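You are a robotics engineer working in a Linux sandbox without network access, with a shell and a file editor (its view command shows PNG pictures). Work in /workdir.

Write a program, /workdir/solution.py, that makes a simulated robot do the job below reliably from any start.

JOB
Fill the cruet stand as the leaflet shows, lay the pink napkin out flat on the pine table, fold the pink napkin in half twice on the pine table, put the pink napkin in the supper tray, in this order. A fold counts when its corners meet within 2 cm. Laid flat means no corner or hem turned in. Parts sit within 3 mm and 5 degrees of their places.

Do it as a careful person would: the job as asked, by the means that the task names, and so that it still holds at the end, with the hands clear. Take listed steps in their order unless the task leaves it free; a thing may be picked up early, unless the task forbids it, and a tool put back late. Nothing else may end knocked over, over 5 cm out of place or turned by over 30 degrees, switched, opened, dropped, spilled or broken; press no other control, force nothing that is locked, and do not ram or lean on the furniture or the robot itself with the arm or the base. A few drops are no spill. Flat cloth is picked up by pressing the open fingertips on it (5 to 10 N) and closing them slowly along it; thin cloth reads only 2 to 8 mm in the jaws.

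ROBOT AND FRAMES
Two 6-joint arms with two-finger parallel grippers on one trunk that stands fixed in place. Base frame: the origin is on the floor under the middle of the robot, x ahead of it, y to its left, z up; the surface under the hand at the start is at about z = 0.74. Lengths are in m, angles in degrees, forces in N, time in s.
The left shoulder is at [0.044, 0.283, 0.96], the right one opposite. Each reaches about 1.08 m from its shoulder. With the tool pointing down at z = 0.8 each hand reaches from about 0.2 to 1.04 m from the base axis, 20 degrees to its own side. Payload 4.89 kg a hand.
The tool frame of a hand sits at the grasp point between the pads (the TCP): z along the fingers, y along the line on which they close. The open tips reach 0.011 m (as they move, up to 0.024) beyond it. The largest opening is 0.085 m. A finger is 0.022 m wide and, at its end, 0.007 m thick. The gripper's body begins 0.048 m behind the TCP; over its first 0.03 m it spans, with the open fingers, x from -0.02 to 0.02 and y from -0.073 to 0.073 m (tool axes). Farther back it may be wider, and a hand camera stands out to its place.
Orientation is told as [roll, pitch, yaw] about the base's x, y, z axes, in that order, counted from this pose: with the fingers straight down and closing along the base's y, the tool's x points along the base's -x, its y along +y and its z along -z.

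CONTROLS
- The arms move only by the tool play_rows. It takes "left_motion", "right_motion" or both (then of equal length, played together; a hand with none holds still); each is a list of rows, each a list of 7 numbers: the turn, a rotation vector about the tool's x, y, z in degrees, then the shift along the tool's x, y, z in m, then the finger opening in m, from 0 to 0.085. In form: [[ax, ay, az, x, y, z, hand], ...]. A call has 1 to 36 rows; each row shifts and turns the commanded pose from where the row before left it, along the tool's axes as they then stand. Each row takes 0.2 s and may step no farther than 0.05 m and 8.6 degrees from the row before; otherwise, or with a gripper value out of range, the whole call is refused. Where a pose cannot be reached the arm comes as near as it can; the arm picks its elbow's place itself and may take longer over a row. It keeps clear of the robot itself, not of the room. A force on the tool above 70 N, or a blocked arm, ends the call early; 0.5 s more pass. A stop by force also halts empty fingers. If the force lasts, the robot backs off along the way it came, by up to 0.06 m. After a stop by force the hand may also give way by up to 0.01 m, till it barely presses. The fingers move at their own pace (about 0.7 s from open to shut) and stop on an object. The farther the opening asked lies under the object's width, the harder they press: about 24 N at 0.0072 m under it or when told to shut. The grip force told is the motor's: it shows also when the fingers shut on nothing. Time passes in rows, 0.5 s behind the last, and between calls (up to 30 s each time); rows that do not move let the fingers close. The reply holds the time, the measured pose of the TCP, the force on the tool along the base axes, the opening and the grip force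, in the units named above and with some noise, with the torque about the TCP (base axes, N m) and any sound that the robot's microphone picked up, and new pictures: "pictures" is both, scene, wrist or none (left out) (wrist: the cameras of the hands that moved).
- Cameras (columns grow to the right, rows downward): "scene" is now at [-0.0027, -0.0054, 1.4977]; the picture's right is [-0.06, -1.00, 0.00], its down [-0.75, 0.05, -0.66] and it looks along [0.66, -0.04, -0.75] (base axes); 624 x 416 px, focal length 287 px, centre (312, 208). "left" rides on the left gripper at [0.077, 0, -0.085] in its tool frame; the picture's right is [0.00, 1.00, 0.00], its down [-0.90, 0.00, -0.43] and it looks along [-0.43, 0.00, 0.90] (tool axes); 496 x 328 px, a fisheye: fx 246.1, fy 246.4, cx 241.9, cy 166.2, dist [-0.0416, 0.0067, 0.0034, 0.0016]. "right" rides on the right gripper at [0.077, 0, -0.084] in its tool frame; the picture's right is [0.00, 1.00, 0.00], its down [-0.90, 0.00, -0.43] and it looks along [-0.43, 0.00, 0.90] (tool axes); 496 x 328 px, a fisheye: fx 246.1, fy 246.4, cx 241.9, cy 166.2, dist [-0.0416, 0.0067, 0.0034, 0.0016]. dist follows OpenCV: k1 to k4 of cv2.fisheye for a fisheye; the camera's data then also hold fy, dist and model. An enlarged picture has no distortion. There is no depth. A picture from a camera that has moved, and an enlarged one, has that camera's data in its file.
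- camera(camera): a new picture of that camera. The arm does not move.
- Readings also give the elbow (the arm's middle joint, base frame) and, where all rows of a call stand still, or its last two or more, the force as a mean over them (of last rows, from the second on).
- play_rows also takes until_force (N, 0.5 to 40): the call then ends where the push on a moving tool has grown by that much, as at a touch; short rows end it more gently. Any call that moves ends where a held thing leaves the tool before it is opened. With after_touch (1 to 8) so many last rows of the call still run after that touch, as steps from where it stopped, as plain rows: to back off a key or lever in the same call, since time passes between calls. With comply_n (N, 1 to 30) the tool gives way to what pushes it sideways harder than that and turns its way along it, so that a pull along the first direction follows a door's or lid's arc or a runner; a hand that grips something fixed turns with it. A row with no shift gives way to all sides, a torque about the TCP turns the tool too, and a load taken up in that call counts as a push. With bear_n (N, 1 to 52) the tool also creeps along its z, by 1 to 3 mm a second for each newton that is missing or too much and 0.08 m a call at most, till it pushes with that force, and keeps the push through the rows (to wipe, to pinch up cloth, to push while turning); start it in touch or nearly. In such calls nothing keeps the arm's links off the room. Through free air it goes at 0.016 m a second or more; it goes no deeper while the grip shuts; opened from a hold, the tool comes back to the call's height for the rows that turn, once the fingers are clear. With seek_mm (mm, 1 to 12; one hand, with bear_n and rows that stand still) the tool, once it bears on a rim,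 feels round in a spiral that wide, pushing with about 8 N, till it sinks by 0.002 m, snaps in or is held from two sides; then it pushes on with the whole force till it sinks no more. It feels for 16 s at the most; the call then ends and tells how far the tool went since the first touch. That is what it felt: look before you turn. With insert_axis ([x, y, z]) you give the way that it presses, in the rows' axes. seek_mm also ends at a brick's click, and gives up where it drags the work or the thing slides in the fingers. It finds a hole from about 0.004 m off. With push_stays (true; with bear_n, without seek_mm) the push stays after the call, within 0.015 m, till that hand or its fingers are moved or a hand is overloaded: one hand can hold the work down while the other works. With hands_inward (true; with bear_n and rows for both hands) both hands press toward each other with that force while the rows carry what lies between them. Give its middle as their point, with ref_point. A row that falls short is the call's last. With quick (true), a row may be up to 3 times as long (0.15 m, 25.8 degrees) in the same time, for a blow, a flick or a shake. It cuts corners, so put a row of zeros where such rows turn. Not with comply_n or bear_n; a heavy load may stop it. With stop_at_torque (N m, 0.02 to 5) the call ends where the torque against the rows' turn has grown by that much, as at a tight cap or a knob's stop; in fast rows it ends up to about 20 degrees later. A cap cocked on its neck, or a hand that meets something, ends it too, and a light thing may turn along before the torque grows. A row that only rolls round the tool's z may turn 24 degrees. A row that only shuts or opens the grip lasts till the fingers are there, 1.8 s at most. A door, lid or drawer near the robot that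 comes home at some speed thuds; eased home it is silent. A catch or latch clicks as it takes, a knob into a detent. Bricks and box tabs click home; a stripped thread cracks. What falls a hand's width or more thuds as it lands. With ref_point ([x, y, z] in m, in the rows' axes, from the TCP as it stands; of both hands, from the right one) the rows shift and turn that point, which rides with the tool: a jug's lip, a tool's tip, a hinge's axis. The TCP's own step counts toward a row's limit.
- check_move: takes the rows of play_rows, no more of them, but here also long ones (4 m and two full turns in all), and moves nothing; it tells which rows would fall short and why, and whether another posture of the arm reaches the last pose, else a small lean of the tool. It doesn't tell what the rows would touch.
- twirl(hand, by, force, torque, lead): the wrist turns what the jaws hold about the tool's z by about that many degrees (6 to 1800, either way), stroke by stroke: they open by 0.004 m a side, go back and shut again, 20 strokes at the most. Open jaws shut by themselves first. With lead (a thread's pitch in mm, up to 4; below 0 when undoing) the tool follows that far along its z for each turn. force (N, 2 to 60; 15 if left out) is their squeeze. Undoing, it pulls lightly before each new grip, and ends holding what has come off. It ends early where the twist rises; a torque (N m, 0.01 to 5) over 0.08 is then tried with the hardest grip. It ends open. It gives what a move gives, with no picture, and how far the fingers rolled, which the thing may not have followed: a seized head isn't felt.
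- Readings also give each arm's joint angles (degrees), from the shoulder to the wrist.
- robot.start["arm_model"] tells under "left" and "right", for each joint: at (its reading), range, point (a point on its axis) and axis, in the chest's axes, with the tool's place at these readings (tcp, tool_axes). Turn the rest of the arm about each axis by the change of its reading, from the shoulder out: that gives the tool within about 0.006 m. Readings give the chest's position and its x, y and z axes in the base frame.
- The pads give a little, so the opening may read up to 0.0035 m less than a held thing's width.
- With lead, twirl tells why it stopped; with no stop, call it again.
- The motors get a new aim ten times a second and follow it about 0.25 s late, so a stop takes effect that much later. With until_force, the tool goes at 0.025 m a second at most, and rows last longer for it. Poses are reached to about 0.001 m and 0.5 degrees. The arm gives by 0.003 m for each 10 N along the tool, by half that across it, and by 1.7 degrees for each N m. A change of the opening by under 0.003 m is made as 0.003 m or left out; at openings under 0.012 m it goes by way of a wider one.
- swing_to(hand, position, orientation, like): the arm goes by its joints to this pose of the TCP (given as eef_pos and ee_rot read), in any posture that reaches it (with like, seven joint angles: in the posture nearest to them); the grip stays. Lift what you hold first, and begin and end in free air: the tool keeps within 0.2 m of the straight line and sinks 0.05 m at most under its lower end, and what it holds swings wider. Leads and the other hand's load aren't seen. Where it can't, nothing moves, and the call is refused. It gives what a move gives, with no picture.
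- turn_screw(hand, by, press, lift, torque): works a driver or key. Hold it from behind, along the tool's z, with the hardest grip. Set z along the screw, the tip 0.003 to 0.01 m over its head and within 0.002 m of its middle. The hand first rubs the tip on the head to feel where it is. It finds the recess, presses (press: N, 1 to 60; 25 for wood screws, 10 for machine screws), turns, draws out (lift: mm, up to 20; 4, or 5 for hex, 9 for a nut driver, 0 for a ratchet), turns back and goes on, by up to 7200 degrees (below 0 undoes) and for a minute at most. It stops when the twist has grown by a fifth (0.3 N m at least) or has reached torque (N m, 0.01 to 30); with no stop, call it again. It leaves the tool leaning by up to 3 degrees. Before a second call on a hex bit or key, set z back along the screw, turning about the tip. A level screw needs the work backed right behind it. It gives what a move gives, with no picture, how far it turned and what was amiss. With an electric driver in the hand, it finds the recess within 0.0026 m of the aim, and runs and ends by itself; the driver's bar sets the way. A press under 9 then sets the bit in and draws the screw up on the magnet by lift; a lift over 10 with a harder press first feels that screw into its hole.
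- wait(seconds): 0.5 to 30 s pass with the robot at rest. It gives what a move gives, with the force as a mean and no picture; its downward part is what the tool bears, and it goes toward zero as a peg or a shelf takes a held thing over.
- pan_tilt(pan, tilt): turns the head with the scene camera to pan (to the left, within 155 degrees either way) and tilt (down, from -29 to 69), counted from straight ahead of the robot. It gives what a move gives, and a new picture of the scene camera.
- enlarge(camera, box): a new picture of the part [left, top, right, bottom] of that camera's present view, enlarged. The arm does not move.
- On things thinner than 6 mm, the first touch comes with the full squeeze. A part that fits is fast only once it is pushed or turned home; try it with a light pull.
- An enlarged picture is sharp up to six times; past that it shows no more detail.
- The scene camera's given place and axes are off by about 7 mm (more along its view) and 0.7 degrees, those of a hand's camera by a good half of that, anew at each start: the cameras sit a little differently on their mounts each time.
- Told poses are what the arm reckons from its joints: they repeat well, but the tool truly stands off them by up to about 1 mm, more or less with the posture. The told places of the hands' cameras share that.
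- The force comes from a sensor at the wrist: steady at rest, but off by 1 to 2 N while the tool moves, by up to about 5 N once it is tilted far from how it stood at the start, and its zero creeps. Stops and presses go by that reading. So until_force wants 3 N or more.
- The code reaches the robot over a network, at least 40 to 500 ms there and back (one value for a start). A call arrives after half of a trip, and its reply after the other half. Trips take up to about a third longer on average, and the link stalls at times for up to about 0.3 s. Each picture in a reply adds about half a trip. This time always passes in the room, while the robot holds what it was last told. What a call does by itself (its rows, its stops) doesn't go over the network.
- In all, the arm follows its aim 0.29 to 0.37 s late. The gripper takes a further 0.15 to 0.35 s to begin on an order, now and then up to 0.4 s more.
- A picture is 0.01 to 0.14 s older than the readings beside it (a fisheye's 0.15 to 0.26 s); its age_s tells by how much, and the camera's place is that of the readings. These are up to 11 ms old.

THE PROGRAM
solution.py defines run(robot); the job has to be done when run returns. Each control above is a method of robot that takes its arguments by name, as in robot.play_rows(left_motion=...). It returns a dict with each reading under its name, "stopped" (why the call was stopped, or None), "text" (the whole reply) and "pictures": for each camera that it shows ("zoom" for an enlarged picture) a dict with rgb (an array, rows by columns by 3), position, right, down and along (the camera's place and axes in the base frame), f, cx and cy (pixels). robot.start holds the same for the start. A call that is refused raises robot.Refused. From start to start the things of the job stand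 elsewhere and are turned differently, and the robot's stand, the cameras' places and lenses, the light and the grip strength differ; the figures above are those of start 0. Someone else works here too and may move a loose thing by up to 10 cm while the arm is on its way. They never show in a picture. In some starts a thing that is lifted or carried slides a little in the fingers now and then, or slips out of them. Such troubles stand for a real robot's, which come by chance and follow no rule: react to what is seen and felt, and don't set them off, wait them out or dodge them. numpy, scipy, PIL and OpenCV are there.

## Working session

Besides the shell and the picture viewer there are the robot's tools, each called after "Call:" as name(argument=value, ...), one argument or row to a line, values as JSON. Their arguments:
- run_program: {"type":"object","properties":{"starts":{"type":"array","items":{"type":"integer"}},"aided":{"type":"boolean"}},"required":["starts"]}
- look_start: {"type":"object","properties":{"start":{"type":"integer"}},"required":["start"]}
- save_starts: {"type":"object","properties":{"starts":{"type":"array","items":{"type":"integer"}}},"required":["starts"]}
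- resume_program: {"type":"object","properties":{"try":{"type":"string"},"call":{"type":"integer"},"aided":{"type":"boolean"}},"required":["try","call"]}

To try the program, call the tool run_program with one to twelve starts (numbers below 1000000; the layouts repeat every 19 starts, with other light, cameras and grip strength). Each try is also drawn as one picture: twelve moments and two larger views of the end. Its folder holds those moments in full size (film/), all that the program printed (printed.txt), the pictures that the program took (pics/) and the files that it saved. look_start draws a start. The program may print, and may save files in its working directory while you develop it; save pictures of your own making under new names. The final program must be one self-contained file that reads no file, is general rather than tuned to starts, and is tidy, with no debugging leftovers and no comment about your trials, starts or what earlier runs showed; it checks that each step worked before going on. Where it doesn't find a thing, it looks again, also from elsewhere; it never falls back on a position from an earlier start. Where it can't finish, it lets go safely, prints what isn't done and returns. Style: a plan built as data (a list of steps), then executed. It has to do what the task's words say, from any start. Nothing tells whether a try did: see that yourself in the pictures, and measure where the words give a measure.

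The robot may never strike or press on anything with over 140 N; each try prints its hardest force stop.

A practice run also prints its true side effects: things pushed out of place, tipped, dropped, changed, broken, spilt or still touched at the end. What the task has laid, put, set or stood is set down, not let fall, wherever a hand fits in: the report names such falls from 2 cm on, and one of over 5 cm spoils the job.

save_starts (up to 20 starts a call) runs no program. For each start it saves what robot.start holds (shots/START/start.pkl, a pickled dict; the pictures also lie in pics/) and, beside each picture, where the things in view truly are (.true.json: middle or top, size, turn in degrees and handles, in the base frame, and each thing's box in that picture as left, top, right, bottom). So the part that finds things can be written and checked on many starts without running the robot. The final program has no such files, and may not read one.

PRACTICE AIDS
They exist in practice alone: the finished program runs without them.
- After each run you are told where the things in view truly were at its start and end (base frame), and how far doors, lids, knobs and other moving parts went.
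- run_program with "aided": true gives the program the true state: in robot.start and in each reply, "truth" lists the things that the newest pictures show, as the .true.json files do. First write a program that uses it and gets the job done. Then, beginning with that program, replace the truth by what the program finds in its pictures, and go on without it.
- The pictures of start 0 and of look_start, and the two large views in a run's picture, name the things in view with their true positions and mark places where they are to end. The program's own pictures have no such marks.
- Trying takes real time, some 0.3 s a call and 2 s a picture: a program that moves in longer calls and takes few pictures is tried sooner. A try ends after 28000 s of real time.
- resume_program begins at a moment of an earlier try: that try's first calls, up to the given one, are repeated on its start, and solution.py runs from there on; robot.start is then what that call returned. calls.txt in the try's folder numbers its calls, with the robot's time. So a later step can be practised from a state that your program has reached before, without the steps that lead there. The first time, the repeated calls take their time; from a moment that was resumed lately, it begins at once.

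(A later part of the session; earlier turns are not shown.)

```bash
cd /workdir; ls dev; wc -l dev/p*.py; cat dev/p7_cloth.py
```

```text
dbg.py
ds.py
dv.py
e1.py
e10.py
e2.py
e3.py
e4.py
e5.py
e6.py
e7.py
e8.py
e9.py
lay.py
lg.sh
mk.sh
mont.py
names.py
p1_views.py
p2_calib.py
p3_robot.py
p4_find.py
p5_scene.py
p6_cruet.py
p7_cloth.py
p8_napkin.py
p9_plan.py
room.py
x1.py
x10.py
x11.py
x12.py
x2.py
x3.py
x4.py
x5.py
x6.py
x7.py
x8.py
x9.py
xl2.py
xlib.py
xr.py
   161 dev/p1_views.py
    86 dev/p2_calib.py
   194 dev/p3_robot.py
   472 dev/p4_find.py
   238 dev/p5_scene.py
   295 dev/p6_cruet.py
   165 dev/p7_cloth.py
   559 dev/p8_napkin.py
    66 dev/p9_plan.py
  2236 total


# ---------------------------------------------------------------- seeing the napkin

NAPKIN, STRIPE_WIDTH = 0.312, 0.018
CLOTH_CELL = 0.001

# inward: the unit vector that halves the corner; merit: over OPEN_CORNER for a true corner that lies open.
Corner = namedtuple("Corner", "tip inward merit")
OPEN_CORNER = 0.45


def meeting_point(first, second):
    """Where the straight lines through two sets of points cross."""
    normals = [np.linalg.svd(points - points.mean(0))[2][1] for points in (first, second)]
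    if abs(np.linalg.det(normals)) < 0.3:
        return (first[0] + second[0]) / 2
    return np.linalg.solve(normals, [normal @ points.mean(0) for normal, points in zip(normals, (first, second))])


class Cloth:
    """The napkin from above: its patch on a fine map, its outline in steps of 1 mm, and its corners."""

    def __init__(self, grid, mask, pink):
        self.grid, self.mask, self.pink = grid, mask, pink
        self.area = float(mask.sum()) * grid.cell ** 2
        self.centre = grid.xy[mask].mean(0)
        contour = max(cv2.findContours(mask.astype(np.uint8), cv2.RETR_EXTERNAL, cv2.CHAIN_APPROX_NONE)[0], key=len)
        points = ndimage.gaussian_filter1d(grid.places(contour[:, 0]), 1.5, axis=0, mode="wrap")
        if cv2.contourArea(points.astype(np.float32), oriented=True) < 0:
            points = points[::-1]
        points = np.vstack([points, points[:1]])
        length = np.append(0, np.cumsum(np.linalg.norm(np.diff(points, axis=0), axis=1)))
        self.outline = np.column_stack([np.interp(np.arange(0, length[-1], 0.001), length, column) for column in points.T])
        self.corners = self._find_corners()

    def _stretch(self, start, first, last):
        """The outline from so many to so many mm beyond a point of it; counter-clockwise if they are positive."""
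        return self.outline[(start + np.arange(first, last, np.sign(last - first))) % len(self.outline)]

    def _angles(self, span):
        ahead, behind = (np.roll(self.outline, shift, 0) - self.outline for shift in (-span, span))
        return np.degrees(np.arctan2(behind[:, 1], behind[:, 0]) - np.arctan2(ahead[:, 1], ahead[:, 0])) % 360

    def _stripe_match(self, index, way):
        """How well the outline on one side of a point shows a hem's first stripe."""
        hem = self._stretch(index, 0, 110 * way)
        along = way * (self._stretch(index, 3 * way, 113 * way) - self._stretch(index, -3 * way, 107 * way))
        inside = hem + 0.005 * along[:, ::-1] * [-1, 1] / np.linalg.norm(along, axis=1, keepdims=True)
        pink = sample(self.pink, self.grid.pixels(inside))
        return float(max(pink[start:start + 12].mean() for start in range(46, 68)) - 2 * pink[6:40].mean() - 0.5 * pink[90:].mean())

    def _find_corners(self):
        near, far = self._angles(12), self._angles(40)
        blunt = (2 * near + far) / 3
        corners = []
        for index in np.flatnonzero((blunt == ndimage.minimum_filter1d(blunt, 41, mode="wrap")) & (blunt < 135)):
            sides = [self._stretch(index, 4 * way, 22 * way) for way in (1, -1)]
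            tip = meeting_point(*sides)
            tip = tip if distance(tip, self.outline[index]) < 0.004 else self.outline[index]
            inward = unit(sum(unit(side[-1] - tip) for side in sides))
            square = np.exp(-((near[index] - 93) / 35) ** 2 - ((far[index] - 86) / 35) ** 2)
            stripes = np.mean([max(self._stripe_match(index, way), 0.0) for way in (1, -1)])
            corners.append(Corner(tip, inward, float(0.4 * square + 0.3 * stripes + 0.3 * square * stripes)))
        return sorted(corners, key=lambda corner: -corner.merit)

    def quad(self):
        """The corners of the four straight lines that fit the outline: near left, near right, far right, far left."""
        centre, size, angle = cv2.minAreaRect(self.outline.astype(np.float32))
        turns = round(angle / 90)
        box, half = Frame(np.array(centre), angle - 90 * turns), np.array(size[::-1] if turns % 2 else size) / 2
        x, y = (box.to_local(self.outline) / half).T
        sides = [self.outline[(outward > 0) & (np.abs(along) < 0.7)] for outward, along in ((y, x), (-x, y), (-y, x), (x, y))]
        if min(map(len, sides)) < 5:
            return np.roll(box.corners(half), -1, 0)
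        return np.array([meeting_point(*pair) for pair in zip(sides, sides[1:] + sides[:1])])

    def sides(self):
        """The lengths of the quad's near, right, far and left side."""
        quad = self.quad()
        return np.linalg.norm(np.roll(quad, -1, 0) - quad, axis=1)

    def quad_corners(self):
        return [Corner(tip, unit(unit(after - tip) + unit(before - tip)), 1.0)
                for before, tip, after in zip(*(np.roll(self.quad(), shift, 0) for shift in (1, 0, -1)))]

    def first_stripe(self, side):
        """How far in from this side of the quad (0 is the near one, 1 the right) the first stripe runs along it."""
        start, end, after, before = np.roll(self.quad(), -side, 0)
        depths = np.arange(0.035, 0.105, 0.001)
        points = np.linspace(start, end, 40)[:, None] + depths[:, None] * unit(after + before - start - end)
        return float(depths[ndimage.gaussian_filter1d(sample(self.pink, self.grid.pixels(points)).mean(0), 5).argmax()])

    def stray(self):
        """How far each point of the outline lies from the quad."""
        polygon = self.quad().astype(np.float32)
        return np.abs([cv2.pointPolygonTest(polygon, tuple(point), True) for point in self.outline])

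    def near_side_is_whole(self):
        """Whether the side that faces the robot is about as long and as straight as a hem."""
        left, right, _, _ = self.quad()
        near = Frame(left, heading(left - right) - 90).to_local(self.outline)[:, 0] < 0.07
        return abs(distance(left, right) - NAPKIN) < 0.022 and self.stray()[near].max() < 0.022

    def is_folded(self, times, play=0.014):
        """Whether the outline is that of the napkin laid flat and then folded in half so many times."""
        wanted = NAPKIN / np.array([(1, 1), (1, 2), (2, 2)][times] * 2)
        misfit = min(np.abs(np.roll(self.sides(), turn) - wanted - 0.002).max() for turn in (0, 1))
        turned_in = max(np.linalg.norm(self.outline - tip, axis=1).min() for tip in self.quad())
        note("  shape?", times, mm(self.sides()), mm(np.percentile(self.stray(), [88, 100])), mm(turned_in))
        if times:
            return misfit < play and np.percentile(self.stray(), 88) < 0.7 * play
        return misfit < play and self.stray().max() < play and turned_in < 0.8 * play


def look_at_napkin(scene, around, reach=0.24):
    """The napkin as the scene camera sees it past the arms, or None."""
    rig = scene.rig
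    view = rig.close_up("scene", box_around(around, reach))
    sight = Sight([view])
    grid = Grid.around(around, reach + 0.04, CLOTH_CELL)
    solids = [solid for hand in HANDS for solid in rig.arm_solids(hand) + hand_solids(rig.pose(hand), 0.004)]
    solids += stand_contents(scene.stand, scene.seated) if scene.stand else []
    hidden, _ = view.from_above(grid, 0.002, covered_by(view, solids))
    allowed = scene.is_open_table(grid.xy) | scene.is_open_table(grid.xy + [0.02, 0.0])
    mask = cloth_mask(sight, grid, 0.002, allowed & (hidden < 0.5))
    cloth = None if mask is None else Cloth(grid, mask, sight.map(grid, ["pink"], 0.002))
    show_cloth(view, cloth)
    return cloth


def cloth_in_close_view(view, wood, grid):
    """The cells that are bluer than the wood round them, which glare makes paler in places."""
    tint, seen = view.from_above(grid, 0.002, log_colours(cv2.GaussianBlur(view.rgb, (0, 0), 0.6)) - wood)
    blue = cv2.GaussianBlur(tint[..., 2], (0, 0), 1.5)
    low = np.clip(cv2.erode(blue, disc(9)), 0.0, 0.2)
    high = np.clip(cv2.dilate(blue, disc(9)), low + 0.18, 0.45)
    return seen & (tint[..., 2] > np.maximum((low + high) / 2, 0.17)) & (tint[..., 1] > -0.36)


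def sight_corner(scene, hand, corner, reach):
    """The napkin's corner within reach of this one, as the hand's camera sees it now; or None."""
    view, grid = scene.rig.picture(hand), Grid.around(corner.tip, reach + 0.05, CLOTH_CELL)
    hidden, _ = view.from_above(grid, 0.002, covered_by(view, finger_solids(scene.rig.pose(hand))))
    pale = cloth_in_close_view(view, scene.wood[hand], grid) & (hidden < 0.5) & scene.is_open_table(grid.xy)
    labels, count = ndimage.label(morph(pale, cv2.MORPH_OPEN, 1))
    inside = np.linalg.norm(grid.xy - corner.tip - 0.03 * corner.inward, axis=-1) < 0.03
    amounts = ndimage.sum(inside, labels, np.arange(1, count + 1)) * grid.cell ** 2
    if not count or amounts.max() < 0.0002:
        show_corner(view, grid, None, corner, None)
        return None
    patch = Cloth(grid, ndimage.binary_fill_holes(labels == 1 + amounts.argmax()), np.zeros(grid.shape, np.float32))
    fitting = [found for found in patch.corners if distance(found.tip, corner.tip) < reach and found.inward @ corner.inward > 0.7]
    found = min(fitting, key=lambda found: found.tip @ corner.inward + 0.3 * distance(found.tip, corner.tip), default=None)
    show_corner(view, grid, patch, corner, found)
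    return found


def stripe_ahead(view, frame, height):
    """How far ahead of the frame's middle, along its first axis, the view shows a stripe run across."""
    lane = Grid((0.005, -0.01), (0.085, 0.01), 0.0005)
    redness = log_colours(sample(view.rgb, view.project(at_height(frame.to_base(lane.xy), height))))[..., 1].mean(1)
    width = int(STRIPE_WIDTH / lane.cell)
    pattern = np.concatenate([-np.ones(width // 3), np.full(width, 2 / 3), -np.ones(width // 3)])
    return lane.low[0] + (np.correlate(redness, pattern).argmax() + (len(pattern) - 1) / 2) * lane.cell
```

```bash
cd /workdir; cat dev/p8_napkin.py
```

```text
# ---------------------------------------------------------------- taking hold of the napkin

PRESS_FORCE, EMPTY_JAWS = 8, 0.0008
OVERHANG, BITE = 0.021, 0.025
HANG_HEIGHT = 0.325


class Spoilt(Trouble):
    """The napkin does not lie as an earlier step should have left it."""


def tips_at(xy, height, axes, opening=0.0):
    """The pose with the fingertips at this height over the table."""
    return Pose(at_height(xy, height) - axes[:, 2] * fingertip(opening), axes, opening)


def across_edge(hand, splay=0.0):
    """The axes with which the fingers close along x and the hand's camera is on the outside; splay tips the wrist outwards."""
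    return turn_about([1, 0, 0], -splay * SIDE[hand]) @ tool_axes(-90 * SIDE[hand])


def posed(frame, place, height, axes, lean=0.0, opening=0.0):
    """The fingertips at this place of the frame, with axes that turn with it; lean tips the hand along its first axis."""
    return tips_at(frame.to_base(place), height, turn_about([0, 0, 1], frame.yaw) @ turn_about([0, 1, 0], lean) @ axes, opening)


def in_step(stations):
    return {hand: [station[hand] for station in stations] for hand in stations[0]}


def hem_frame(left, right):
    """The frame in the middle between two points, with its first axis away from one who has them to the left and right."""
    return Frame((left[:2] + right[:2]) / 2, heading(left - right) - 90)


def steepest_lean(scene, poses_at, leans):
    """The first of these leans at which the hands are in reach and clear of the things on the table."""
    posts = scene.posts(cloth=False)
    for lean in leans:
        if all(reach_to_spare(hand, drawn_back(pose).position, pose.axes) > 0.006
               and room_left(hand_points(pose._replace(opening=max(pose.opening, 0.025))), posts) > 0.008
               for hand, pose in poses_at(lean).items()):
            return lean
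    return leans[-1]


def check_held(rig, hands):
    note("  held", [(hand, rig.width(hand)) for hand in hands])
    for hand in hands:
        if rig.width(hand) < EMPTY_JAWS:
            raise Trouble(f"the {hand} hand does not hold the napkin")


def pinch_pose(scene, hand, xy, closing, opening, turn):
    """The pose just over a pinch, the way round that leaves the most room; turn is how the hand will turn afterwards."""
    posts = scene.posts(cloth=False)
    other = scene.rig.aim[HANDS[hand == "left"]].position

    def merit(pose):
        yaws = np.array([0.0, turn]) + yaw_of(pose.axes)
        camera_away = pose.axes[:, 0] @ unit(pose.position - other)
        return (min(room_left(hand_points(pose), posts), 0.015) + 0.002 * camera_away
                - 0.001 * max(np.abs(yaws + 10).max() - 135, 0))

    return max((tips_at(xy, 0.007, tool_axes(yaw), opening) for yaw in wrap(heading(closing) + np.array([90, -90]))), key=merit)


def pinch(scene, hand, corner, outward):
    """Press the open fingertips on a corner and close them along it. Returns the axes that make the corner point outward."""
    rig = scene.rig
    for opening, force in ((0.042, 11), (0.048, 14), (0.054, 17)):
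        def over(corner):
            turn = wrap(heading(outward) - heading(-corner.inward))
            return pinch_pose(scene, hand, corner.tip + (0.016 + opening / 2) * corner.inward, corner.inward, opening, turn), turn

        scene.travel({hand: raised(over(corner)[0], 0.09)})
        seen = sight_corner(scene, hand, corner, 0.03)
        if seen is None and corner.merit > OPEN_CORNER:
            raise Trouble("the napkin's corner is not where it was")
        corner = seen or corner
        pose, turn = over(corner)
        rig.go({hand: [raised(pose, 0.06), pose]}, speed=0.12)
        rig.move({hand: [Pose()] * 6}, bear_n=force)
        start = rig.aim[hand].position
        closing = [Pose(start + np.append(corner.inward, 0) * (opening - gap) / 4, None, gap) for gap in np.linspace(opening, 0.007, 6)]
        rig.move({hand: closing}, rest=1, bear_n=force)
        rig.grip({hand: 0.0})
        rig.lift({hand: [Pose(at_height(rig.aim[hand].position, 0.05))]}, speed=0.06)
        note("  pinch", hand, opening, rig.width(hand))
        if rig.width(hand) > EMPTY_JAWS + 0.0004:
            return turn_about([0, 0, 1], turn) @ pose.axes
        rig.let_go([hand], 0.04)
    raise Trouble("the fingers got no hold of the napkin's corner")


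def slide(scene, fingers, start, goal, marks=None, level=0.0):
    """Press fingertips on a flat thing and move it as a whole from one frame to another.

    fingers gives each hand's place, axes and opening in the frame; marks, two pairs of a hand and a corner
    of the napkin, by which the start is first set right; level, the height of what is pressed.
    """
    rig = scene.rig

    def poses(part, height):
        return {hand: posed(start.towards(goal, part), place, level + height, axes, opening=opening)
                for hand, (place, axes, opening) in fingers.items()}

    scene.travel(poses(0, 0.07))
    if marks:
        seen = [sight_corner(scene, hand, corner, 0.02) for hand, corner in marks]
        if not any(seen):
            raise Trouble("the napkin is not where it was")
        expected = hem_frame(*(corner.tip for _, corner in marks))
        found = hem_frame(*((sighted or corner).tip for sighted, (_, corner) in zip(seen, marks)))
        start = Frame(found.to_base(expected.to_local(start.centre)), start.yaw + found.yaw - expected.yaw)
    rig.go(in_step([poses(0, 0.025)]), speed=0.12)
    if rig.move(in_step([poses(0, 0.009)]), until_force=8):
        raise Trouble("the fingertips met something in their way")
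    rig.move({hand: [Pose()] * 6 for hand in fingers}, bear_n=PRESS_FORCE)
    sunk = {hand: rig.aim[hand].position[2] - pose.position[2] for hand, pose in poses(0, 0.0).items()}
    way = max(distance(poses(0, 0)[hand].position, poses(1, 0)[hand].position) for hand in fingers)
    count = int(np.clip(max(way / 0.012, abs(wrap(goal.yaw - start.yaw)) / 5), 2, ROWS_PER_CALL - 2))
    rig.go(in_step([{hand: raised(pose, sunk[hand]) for hand, pose in poses(part, 0.0).items()}
                    for part in np.arange(1, count + 1) / count]), rest=1, bear_n=PRESS_FORCE)
    rig.lift(in_step([poses(1, 0.06)]))


def scoop_poses(bed, places, axes, lean, depth, height, opening):
    """The hands at their places along the table's edge, with the outer fingertip so far in from it and so high."""
    inner = direction(-lean) * opening / 2
    return {hand: posed(bed, [depth + inner[0], place], height + inner[1], axes[hand], lean, opening) for hand, place in places.items()}


def scoop(scene, places, axes, inset=None):
    """Take what hangs over the table's edge by its two faces; with an inset, so far in from its sides as the hands see them."""
    rig, bed = scene.rig, scene.bed
    lean = steepest_lean(scene, lambda lean: scoop_poses(bed, places, axes, lean, 0.0, 0.06, WIDE_OPEN), (-30, -26, -22, -18))

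    def poses(depth, height, opening=WIDE_OPEN):
        return scoop_poses(bed, places, axes, lean, depth, height, opening)

    scene.travel(poses(-0.025, 0.05))
    for hand in places if inset else ():
        side = Corner(bed.to_base([0.0, places[hand] + inset * SIDE[hand]]), direction(bed.yaw - 45 * SIDE[hand]), 0.0)
        side = sight_corner(scene, hand, side, 0.02)
        if side is None:
            raise Trouble("the napkin does not hang over the table's edge")
        places = {**places, hand: bed.to_local(side.tip)[1] - inset * SIDE[hand]}
    rig.go(in_step([poses(-0.03, -0.01), poses(-0.022, -0.032)]), speed=0.1)
    rig.go(in_step([poses(-0.004, -0.032), poses(-0.004, 0.002), poses(0.002, 0.006)]
                   + [poses(0.002, 0.006, opening) for opening in np.linspace(WIDE_OPEN, 0.008, 9)[1:]]), speed=0.05)
    rig.go(in_step([poses(0.002, 0.006, 0.0)]), rest=4)
    gauge(scene, f"scooped {lean}")
    check_held(rig, places)


def slide_hem_over_edge(scene, left, right):
    fingers = {hand: ([0.04, (distance(left.tip, right.tip) / 2 - 0.035) * SIDE[hand]], across_edge(hand), 0.0) for hand in HANDS}
    goal = Frame(scene.bed.to_base([-OVERHANG, 0.0]), scene.bed.yaw)
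    slide(scene, fingers, hem_frame(left.tip, right.tip), goal, list(zip(HANDS, (left, right))))


def scoop_both_ends(scene, width):
    """Take the end of this width that hangs over the edge in both hands. Returns their axes and their inset from its sides."""
    inset, splay = (0.032, 0) if width > 0.22 else (0.018, 9)
    axes = {hand: across_edge(hand, splay) for hand in HANDS}
    scoop(scene, {hand: (width / 2 - inset) * SIDE[hand] for hand in HANDS}, axes, inset)
    return axes, inset


def draw_onto_bed(scene, hands):
    """Bring what these hands hold aloft of the napkin down on the bed, so that the rest of it trails onto the table."""
    rig = scene.rig
    middle = np.mean([rig.tips(hand) for hand in hands], 0)
    stations = [at_height(scene.bed.to_base([depth, 0.0]), height)
                for depth, height in ((-0.02, max(middle[2] - TABLE_Z, 0.13)), (-0.02, 0.13), (0.1, 0.07), (0.29, 0.03))]
    rig.move({hand: [Pose(rig.aim[hand].position + station - middle) for station in stations] for hand in hands}, speed=0.15)


# ---------------------------------------------------------------- the bed: the napkin's place at the table's near edge

BED_DEPTH, ROOM_WANTED = NAPKIN + 0.018, 0.024


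def choose_bed(scene):
    """The stretch of the table's near edge with the most room for the napkin and the hands, and how much that is."""
    posts = scene.posts(cloth=False)
    sheet = box_corners(np.linspace(0, BED_DEPTH, 21), np.linspace(-NAPKIN / 2, NAPKIN / 2, 21), [0])[:, :2]
    places, axes = {hand: 0.125 * SIDE[hand] for hand in HANDS}, {hand: across_edge(hand) for hand in HANDS}
    options = []
    for across in np.arange(-0.2, 0.201, 0.01):
        bed = Frame(scene.table.to_base([-TABLE_HALF[0], scene.table.to_local([0.5, across])[1]]), scene.table.yaw)
        scooping = scoop_poses(bed, places, axes, -22, -0.032, 0.0, WIDE_OPEN)
        if all(reach_to_spare(hand, pose.position, pose.axes) > 0.008 for hand, pose in scooping.items()):
            laying = [posed(bed, [BED_DEPTH - BITE, places[hand]], 0.016, axes[hand], 20, 0.025) for hand in HANDS]
            room = room_left(np.vstack([at_height(bed.to_base(sheet), 0.0), *map(hand_points, laying)]), posts)
            options.append((min(room, 0.04) + 0.2 * room - 0.08 * abs(across), room, bed))
    if not options:
        raise Trouble("the table's near edge is out of reach")
    _, room, bed = max(options, key=lambda option: option[0])
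    return bed, room


def tray_hand(scene):
    return HANDS[int(scene.tray.centre[1] < 0)]


def tray_has_moved(scene):
    """Look at the tray once more, past the arm that is over it."""
    known = scene.tray
    sight = Sight([scene.rig.close_up("scene", box_around(known.centre, 0.28))])
    scene.tray = find_tray(sight, Grid.around(known.centre, 0.32, 0.004), known) or known
    return scene.tray is not known


def shift_tray(scene, goal):
    """Slide the empty tray to this frame with the fingertips on its floor."""
    hand, start = tray_hand(scene), scene.tray
    scene.travel({hand: posed(start, [0.0, 0.0], 0.08, tool_axes(), opening=0.07)})
    if tray_has_moved(scene):
        raise Trouble("the tray is not where it was")
    scene.tray_home = scene.tray_home or start
    slide(scene, {hand: ([0.0, 0.0], tool_axes(), 0.07)}, start, Frame(goal.centre, start.yaw + wrap(goal.yaw - start.yaw, 180)), level=TRAY_FLOOR)
    scene.look_over("stand", "tray")
    note("  tray slid", scene.tray, goal)
    if not scene.tray.is_near(goal, 0.02, 12, 180):
        raise Trouble("the tray has not followed the fingers")


def make_room(scene):
    """Choose the bed; where the tray leaves too little room for it, slide the tray aside for the time being."""
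    scene.look_over("stand", "tray")
    tray, aside = scene.tray, SIDE[tray_hand(scene)] * left_of(direction(scene.table.yaw))
    options = []
    for shift in (0.0, 0.06, 0.09, 0.12):
        scene.tray = Frame(tray.centre + shift * aside, tray.yaw)
        if not shift or scene.is_open_table(scene.tray.corners(TRAY_HALF)).all():
            bed, room = choose_bed(scene)
            options.append((min(room, ROOM_WANTED) - 0.05 * shift - 0.003 * (shift > 0), bed, scene.tray, room))
    _, scene.bed, goal, room = max(options, key=lambda option: option[0])
    note("  bed", scene.bed, room, goal.centre - tray.centre)
    scene.tray = tray
    if distance(goal.centre, tray.centre) > 0:
        shift_tray(scene, goal)


def put_tray_back(scene):
    if scene.tray_home:
        scene.look_over("stand", "tray")
        shift_tray(scene, scene.tray_home)
        scene.tray_home = None


def find_napkin(scene):
    """Take the hands aside and look for the napkin on its bed, else all over the table."""
    scene.lift_hands(HANDS)
    scene.travel({hand: Pose(at_height(scene.bed.to_base([0.08, 0.38 * SIDE[hand]]), 0.22), tool_axes(-45 * SIDE[hand])) for hand in HANDS})
    around = scene.bed.to_base([NAPKIN / 2, 0.0])
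    cloth = look_at_napkin(scene, around)
    if cloth is None or np.abs(cloth.outline - around).max() > 0.23:
        scene.look_over("stand", "tray", "napkin")
        cloth = look_at_napkin(scene, scene.cloth.mean(0))
    if cloth is None:
        raise Trouble("the napkin is not in sight")
    return cloth


def find_folded(scene, times):
    cloth = find_napkin(scene)
    if not cloth.is_folded(times):
        raise Spoilt(f"the napkin does not lie {('flat', 'folded in half', 'folded in four')[times]}")
    return cloth


# ---------------------------------------------------------------- laying the napkin out

HANDS_APART = 0.225


def pair_merit(cloth, left, right):
    """How likely two corners are to be the ends of one hem that lies open, and to lie well for the hands."""
    span = distance(left.tip, right.tip)
    if not 0.08 < span < NAPKIN + 0.02:
        return -1.0
    hem = hem_frame(left.tip, right.tip)
    depth = hem.to_local(cloth.outline)[:, 0]
    uncrossed = direction(hem.yaw)[0]
    whole = span > NAPKIN - 0.014 and min(left.merit, right.merit) > OPEN_CORNER
    return (left.merit + right.merit + span + 1.5 * whole - 8 * min(depth.max(), -depth.min())
            + 0.6 * uncrossed + 0.4 * uncrossed * np.sign(depth.mean()) - 3 * max(-uncrossed - 0.1, 0.0))


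def corners_on_table(scene, cloth):
    corners = [corner for corner in cloth.corners if scene.bed.to_local(corner.tip + 0.03 * corner.inward)[0] > -0.005]
    if len(corners) < 2:
        raise Trouble("the napkin shows no two corners")
    return corners


def pinch_pair(scene, cloth, left, right):
    """Pinch two corners, drawing the first one away if the other hand needs the room. Returns the axes for hanging."""
    rig = scene.rig
    way = -np.sign(hem_frame(left.tip, right.tip).to_local(cloth.centre)[0])
    outwards = {hand: unit([way, SIDE[hand]]) for hand in HANDS}
    corners = {"left": left, "right": right}
    first, second = sorted(HANDS, key=lambda hand: -corners[hand].merit)
    axes = {first: pinch(scene, first, corners[first], outwards[first])}
    apart = corners[first].tip - corners[second].tip
    outward = unit(unit(apart) + [0, SIDE[first] * np.clip((0.26 - np.linalg.norm(apart)) / 0.06, 0.0, 1.0)])
    goal = corners[second].tip + max(HANDS_APART, np.linalg.norm(apart) - 0.04) * outward
    rig.go({first: [tips_at(goal, 0.035, axes[first])]}, speed=0.1)
    check_held(rig, [first])
    cloth = look_at_napkin(scene, cloth.centre, 0.22)
    others = [corner for corner in (cloth.corners if cloth else []) if distance(corner.tip + 0.03 * corner.inward, goal) > 0.15]
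    corner = max(others, default=corners[second], key=lambda corner: corner.merit - 8 * distance(corner.tip, corners[second].tip))
    axes[second] = pinch(scene, second, corner, outwards[second])
    return axes


def hang_and_sweep(scene, axes, leans, opening):
    """Lift the napkin by two corners, draw the hem taut, and pull it onto the bed over the table's edge, which smooths it."""
    rig, bed = scene.rig, scene.bed
    tips = [rig.tips(hand) for hand in HANDS]
    hem = hem_frame(*tips)
    span, depth = np.clip(distance(*tips) - 0.01, 0.17, NAPKIN - 0.08), float(np.clip(bed.to_local(hem.centre)[0], 0.04, 0.2))

    def poses(depth, height, lean=0.0):
        return {hand: posed(bed, [depth, span / 2 * SIDE[hand]], height, axes[hand], lean) for hand in HANDS}

    halfway = hem.towards(Frame(bed.to_base([depth, 0.0]), bed.yaw), 0.5)
    turning = {hand: tips_at(halfway.to_base([0.0, span / 2 * SIDE[hand]]), 0.1, halfway_between(rig.aim[hand].axes, pose.axes))
               for hand, pose in poses(depth, 0.16).items()}
    rig.go(in_step([turning, poses(depth, 0.16), poses(0.06, HANG_HEIGHT)]), speed=0.18)
    check_held(rig, HANDS)
    span = NAPKIN
    rig.move(in_step([poses(0.06, HANG_HEIGHT)]), speed=0.01, until_force=3)
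    span = distance(*map(rig.tips, HANDS)) - 0.005
    note("  taut", span)
    check_held(rig, HANDS)
    end = BED_DEPTH - BITE
    lean = steepest_lean(scene, lambda lean: poses(end, 0.016, lean), leans)
    rig.go(in_step([poses(0.06, HANG_HEIGHT), poses(-0.02, HANG_HEIGHT), poses(-0.02, 0.13)]), speed=0.18)
    rig.go(in_step([poses(0.05, 0.085), poses(0.13, 0.05, lean / 2), poses(end - 0.03, 0.03, lean), poses(end, 0.016, lean)]), speed=0.12)
    check_held(rig, HANDS)
    note("  lean", lean)
    rig.let_go(HANDS, opening)


def spread_once(scene, cloth):
    """One round of lifting the napkin by its near hem, or else by its best two corners, and laying it down."""
    if cloth.near_side_is_whole():
        left, right = cloth.quad_corners()[:2]
    else:
        left, right = max(itertools.permutations(corners_on_table(scene, cloth), 2), key=lambda pair: pair_merit(cloth, *pair))
    hem, width = hem_frame(left.tip, right.tip), distance(left.tip, right.tip)
    note("  pair", left, right, pair_merit(cloth, left, right))
    square = all(corner.merit > OPEN_CORNER and corner.inward @ direction(hem.yaw - 45 * SIDE[hand]) > 0.9
                 for hand, corner in zip(HANDS, (left, right)))
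    if square and width > 0.23 and abs(wrap(hem.yaw - scene.bed.yaw)) < 50:
        slide_hem_over_edge(scene, left, right)
        axes, _ = scoop_both_ends(scene, width)
        hang_and_sweep(scene, axes, (40, 30, 20, 10), 0.02)
    else:
        hang_and_sweep(scene, pinch_pair(scene, cloth, left, right), (20, 10, 0), 0.05)


def shake_out(scene, cloth):
    """Lift the napkin by the tip of a fold alone, so that its layers fall apart, and lay it down again."""
    rig = scene.rig
    corner = min(corners_on_table(scene, cloth), key=lambda corner: corner.merit + corner.inward @ unit(corner.tip - cloth.centre))
    hand = HANDS[int(scene.bed.to_local(corner.tip)[1] < 0)]
    axes = pinch(scene, hand, corner, direction(scene.bed.yaw))
    rig.go({hand: [tips_at(cloth.centre, 0.2, axes), tips_at(scene.bed.to_base([0.06, 0.0]), 0.38, axes)]}, speed=0.18, rest=5)
    check_held(rig, [hand])
    draw_onto_bed(scene, [hand])
    rig.let_go([hand], 0.05)


def spread_napkin(scene):
    cloth = find_napkin(scene)
    for _ in range(5):
        if cloth.is_folded(0):
            return
        (shake_out if cloth.is_folded(1, 0.03) or cloth.is_folded(2, 0.025) else spread_once)(scene, cloth)
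        cloth = find_napkin(scene)
    if not cloth.is_folded(0):
        raise Trouble("the napkin does not lie flat")


# ---------------------------------------------------------------- folding

PULL_BACK, MEETING, SPRING_BACK = 0.05, 0.004, 0.002

# How the held end comes down on the other: how far short of its goal, how high, and what share of the last lean.
DESCENT = ((0.13, 0.12, 0.35), (0.063, 0.08, 0.8), (0.026, 0.04, 1.0))


def bite_of(scene, hand, stripe, layers):
    """How much of the napkin's end the fingers have taken, told by how far ahead of them its first stripe lies."""
    fingertips = Frame(scene.rig.tips(hand)[:2], scene.bed.yaw)
    return stripe - stripe_ahead(scene.rig.picture(hand), fingertips, 0.0025 * layers)


def fold_over(scene, width, lengths, stripe, layers):
    """Take the end that hangs over the edge and lay it on the far one.

    lengths are those of the left and right side; stripe is how far from that end the first stripe runs.
    """
    rig, bed = scene.rig, scene.bed
    axes, inset = scoop_both_ends(scene, width)
    bites = np.array([bite_of(scene, hand, stripe, layers) for hand in HANDS])
    note("  bites", bites, stripe)
    bites = np.clip(bites, 0.015, 0.036)
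    across = np.array([bed.to_local(rig.tips(hand))[1] for hand in HANDS])
    outwards = inset * np.array([SIDE[hand] for hand in HANDS])
    far = np.column_stack([np.array(lengths) - bites - PULL_BACK, across + outwards])

    def poses(depths, height, lean, shift=0.0):
        return {hand: posed(bed, [depth, place + shift], height, axes[hand], lean) for hand, depth, place in zip(HANDS, depths, across)}

    def over_goal(short, height, lean):
        return poses(far[:, 0] - bites + SPRING_BACK - short, height, lean, np.mean(far[:, 1] - outwards - across))

    def far_corners():
        check_held(rig, HANDS)
        expected = [Corner(bed.to_base(place), -direction(bed.yaw + 45 * SIDE[hand]), 0.0) for hand, place in zip(HANDS, far)]
        return np.array([bed.to_local((sight_corner(scene, hand, corner, 0.03) or corner).tip) for hand, corner in zip(HANDS, expected)])

    lean = steepest_lean(scene, lambda lean: over_goal(-0.01, 0.016, lean), (45, 38, 30, 20))
    rig.go(in_step([poses([-PULL_BACK] * 2, 0.03, 0), poses([0.0] * 2, 0.075, 0)]), speed=0.1)
    lead = np.zeros(2)
    for _ in range(3):
        short, height, share = DESCENT[0]
        rig.go(in_step([over_goal(short, height, share * lean)]), speed=0.1, rest=2)
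        far = far_corners()
        rig.go(in_step([over_goal(short - lead, height, share * lean) for short, height, share in DESCENT[1:]]
                       + [over_goal(0.0, 0.016, lean)]), speed=0.08, rest=2)
        gaps = np.maximum(far_corners()[:, 0] - far[:, 0], 0.0)
        note("  lean", lean, "gaps", gaps)
        gauge(scene, "landed")
        if gaps.max() < MEETING:
            break
        lead += np.maximum(gaps - 0.001, 0.0)
        far[:, 0] += gaps
        rig.go(in_step([over_goal(short, height, share * lean) for short, height, share in DESCENT[:0:-1]]), speed=0.1)
    rig.let_go(HANDS, 0.016 + 0.004 * layers)
    if gaps.max() > 3 * MEETING:
        raise Spoilt("the corners of the fold do not meet")


def first_fold(scene):
    cloth = find_folded(scene, 0)
    width, right, _, left = cloth.sides()
    slide_hem_over_edge(scene, *cloth.quad_corners()[:2])
    fold_over(scene, width, (left, right), cloth.first_stripe(0), 1)
    find_folded(scene, 1)


def second_fold(scene):
    """Turn the folded napkin till one end hangs over the edge, and fold that end over."""
    bed, cloth = scene.bed, find_folded(scene, 1)
    corners, tips, sides = cloth.quad_corners(), cloth.quad(), cloth.sides()
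    half = max(sides[0] + sides[2], sides[1] + sides[3]) / 4
    if sides[0] > sides[1]:
        near, far = HANDS if bed.centre[1] > 0 else HANDS[::-1]
        along, stripe = SIDE[near] * (tips[1] + tips[2] - tips[0] - tips[3]), cloth.first_stripe(2 + SIDE[near])
        marks = list(zip(HANDS, corners[:2]))
        scene.open_way = direction(bed.yaw + 45 * SIDE[near])
    else:
        near, far = HANDS
        along, stripe = tips[2] + tips[3] - tips[0] - tips[1], cloth.first_stripe(0)
        marks = [(near, corners[0]), (far, corners[2])]
    fingers = {near: ([0.04 - half, 0.0], tool_axes(0), 0.0), far: ([half - 0.04, 0.0], tool_axes(90 * SIDE[near]), 0.0)}
    slide(scene, fingers, Frame(tips.mean(0), heading(along)), Frame(bed.to_base([half - OVERHANG, 0.0]), bed.yaw), marks)
    gauge(scene, "turned")
    fold_over(scene, NAPKIN / 2, (2 * half, 2 * half), stripe, 2)
    find_folded(scene, 2)


# ---------------------------------------------------------------- into the tray

CORNER_OVERHANG = 0.034

# How the napkin is laid down while it hangs from its open corner: the fingertips' place along
# the tray's diagonal, their height over its floor, and the hand's lean.
LAYING = ((0.15, 0.225, 0), (0.11, 0.18, -10), (0.04, 0.115, -25), (-0.03, 0.055, -40), (-0.075, 0.016, -40))


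def turn_corner_to_edge(scene):
    """Slide the folded napkin till its four corners hang over the edge together. Returns their place along the edge."""
    bed, hand, cloth = scene.bed, tray_hand(scene), find_folded(scene, 2)
    if scene.tray.holds(cloth.outline, TRAY_HALF).any():
        raise Spoilt("the napkin lies on the tray's rim")
    centre, tip = cloth.quad().mean(0), max(cloth.quad(), key=scene.open_way.dot)
    half = distance(centre, tip)
    posts = np.vstack([scene.posts(cloth=False), tray_posts(scene.tray_home or scene.tray)])

    def room(across):
        berth = ring(at_height(bed.to_base([half - CORNER_OVERHANG, across]), 0.0), half, np.arange(-90, 91, 10))[0]
        return min(room_left(berth, posts), 0.03) + 0.01 * across * SIDE[hand]

    start = Frame(centre, heading(centre - tip))
    across = max(SIDE[hand] * np.arange(-0.1, 0.041, 0.01), key=room)
    goal = Frame(bed.to_base([half - CORNER_OVERHANG, across]), bed.yaw)
    depth, place = bed.to_local(tip)
    note("  corner", depth, place, across, room(across))
    if abs(depth + CORNER_OVERHANG) < 0.008 and start.is_near(goal, 0.03, 12):
        return place
    slide(scene, {hand: ([0.0, 0.0], tool_axes(-45 * np.sign(start.yaw)), WIDE_OPEN)}, start, goal, level=0.004)
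    scene.open_way = -direction(bed.yaw)
    gauge(scene, "slid")
    return across


def laying_path(scene, hand, axes):
    """The poses that lay the hanging napkin square into the tray, along the diagonal that the arm reaches best."""
    posts = scene.posts(cloth=False)

    def path(turn, least_lean):
        diagonal = Frame(scene.tray.centre, wrap(scene.tray.yaw, 90) + turn)
        return [posed(diagonal, [along, 0.0], TRAY_FLOOR + height, axes, min(lean, least_lean)) for along, height, lean in LAYING]

    def merit(poses):
        return min(0.008, *(min(reach_to_spare(hand, pose.position, pose.axes), room_left(hand_points(pose), posts)) for pose in poses))

    return max((path(turn * SIDE[hand], least_lean) for least_lean in (0, -12, -25) for turn in (-45, 45)), key=merit)


def lies_in_tray(scene):
    scene.look_over("stand", "tray")
    cloth = look_at_napkin(scene, scene.tray.centre)
    if cloth is not None:
        note("  in tray", mm(scene.tray.to_local(cloth.centre)), mm(TRAY_HALF - np.abs(scene.tray.to_local(cloth.outline)).max(0)))
    return cloth is not None and cloth.is_folded(2, 0.024) and scene.tray.holds(cloth.outline, TRAY_HALF + 0.005).all()


def put_in_tray(scene):
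    """Take the folded napkin by all four corners, and lay it into the tray."""
    if lies_in_tray(scene):
        return
    rig, bed, hand = scene.rig, scene.bed, tray_hand(scene)
    place, axes = turn_corner_to_edge(scene), across_edge(hand)
    scoop(scene, {hand: place}, {hand: axes})
    rig.go({hand: [posed(bed, [0.0, place], 0.06, axes, -20), posed(bed, [0.08, place], 0.23, axes)]}, speed=0.12)
    for _ in range(3):
        check_held(rig, [hand])
        path = laying_path(scene, hand, axes)
        rig.go({hand: path[:1]}, speed=0.15, rest=3)
        if not tray_has_moved(scene):
            break
    check_held(rig, [hand])
    gauge(scene, "hanging")
    rig.go({hand: path[1:]}, speed=0.07, rest=1)
    gauge(scene, "laid")
    rig.let_go([hand], 0.028)
    if not lies_in_tray(scene):
        raise Spoilt("the napkin does not lie folded in the tray")
```

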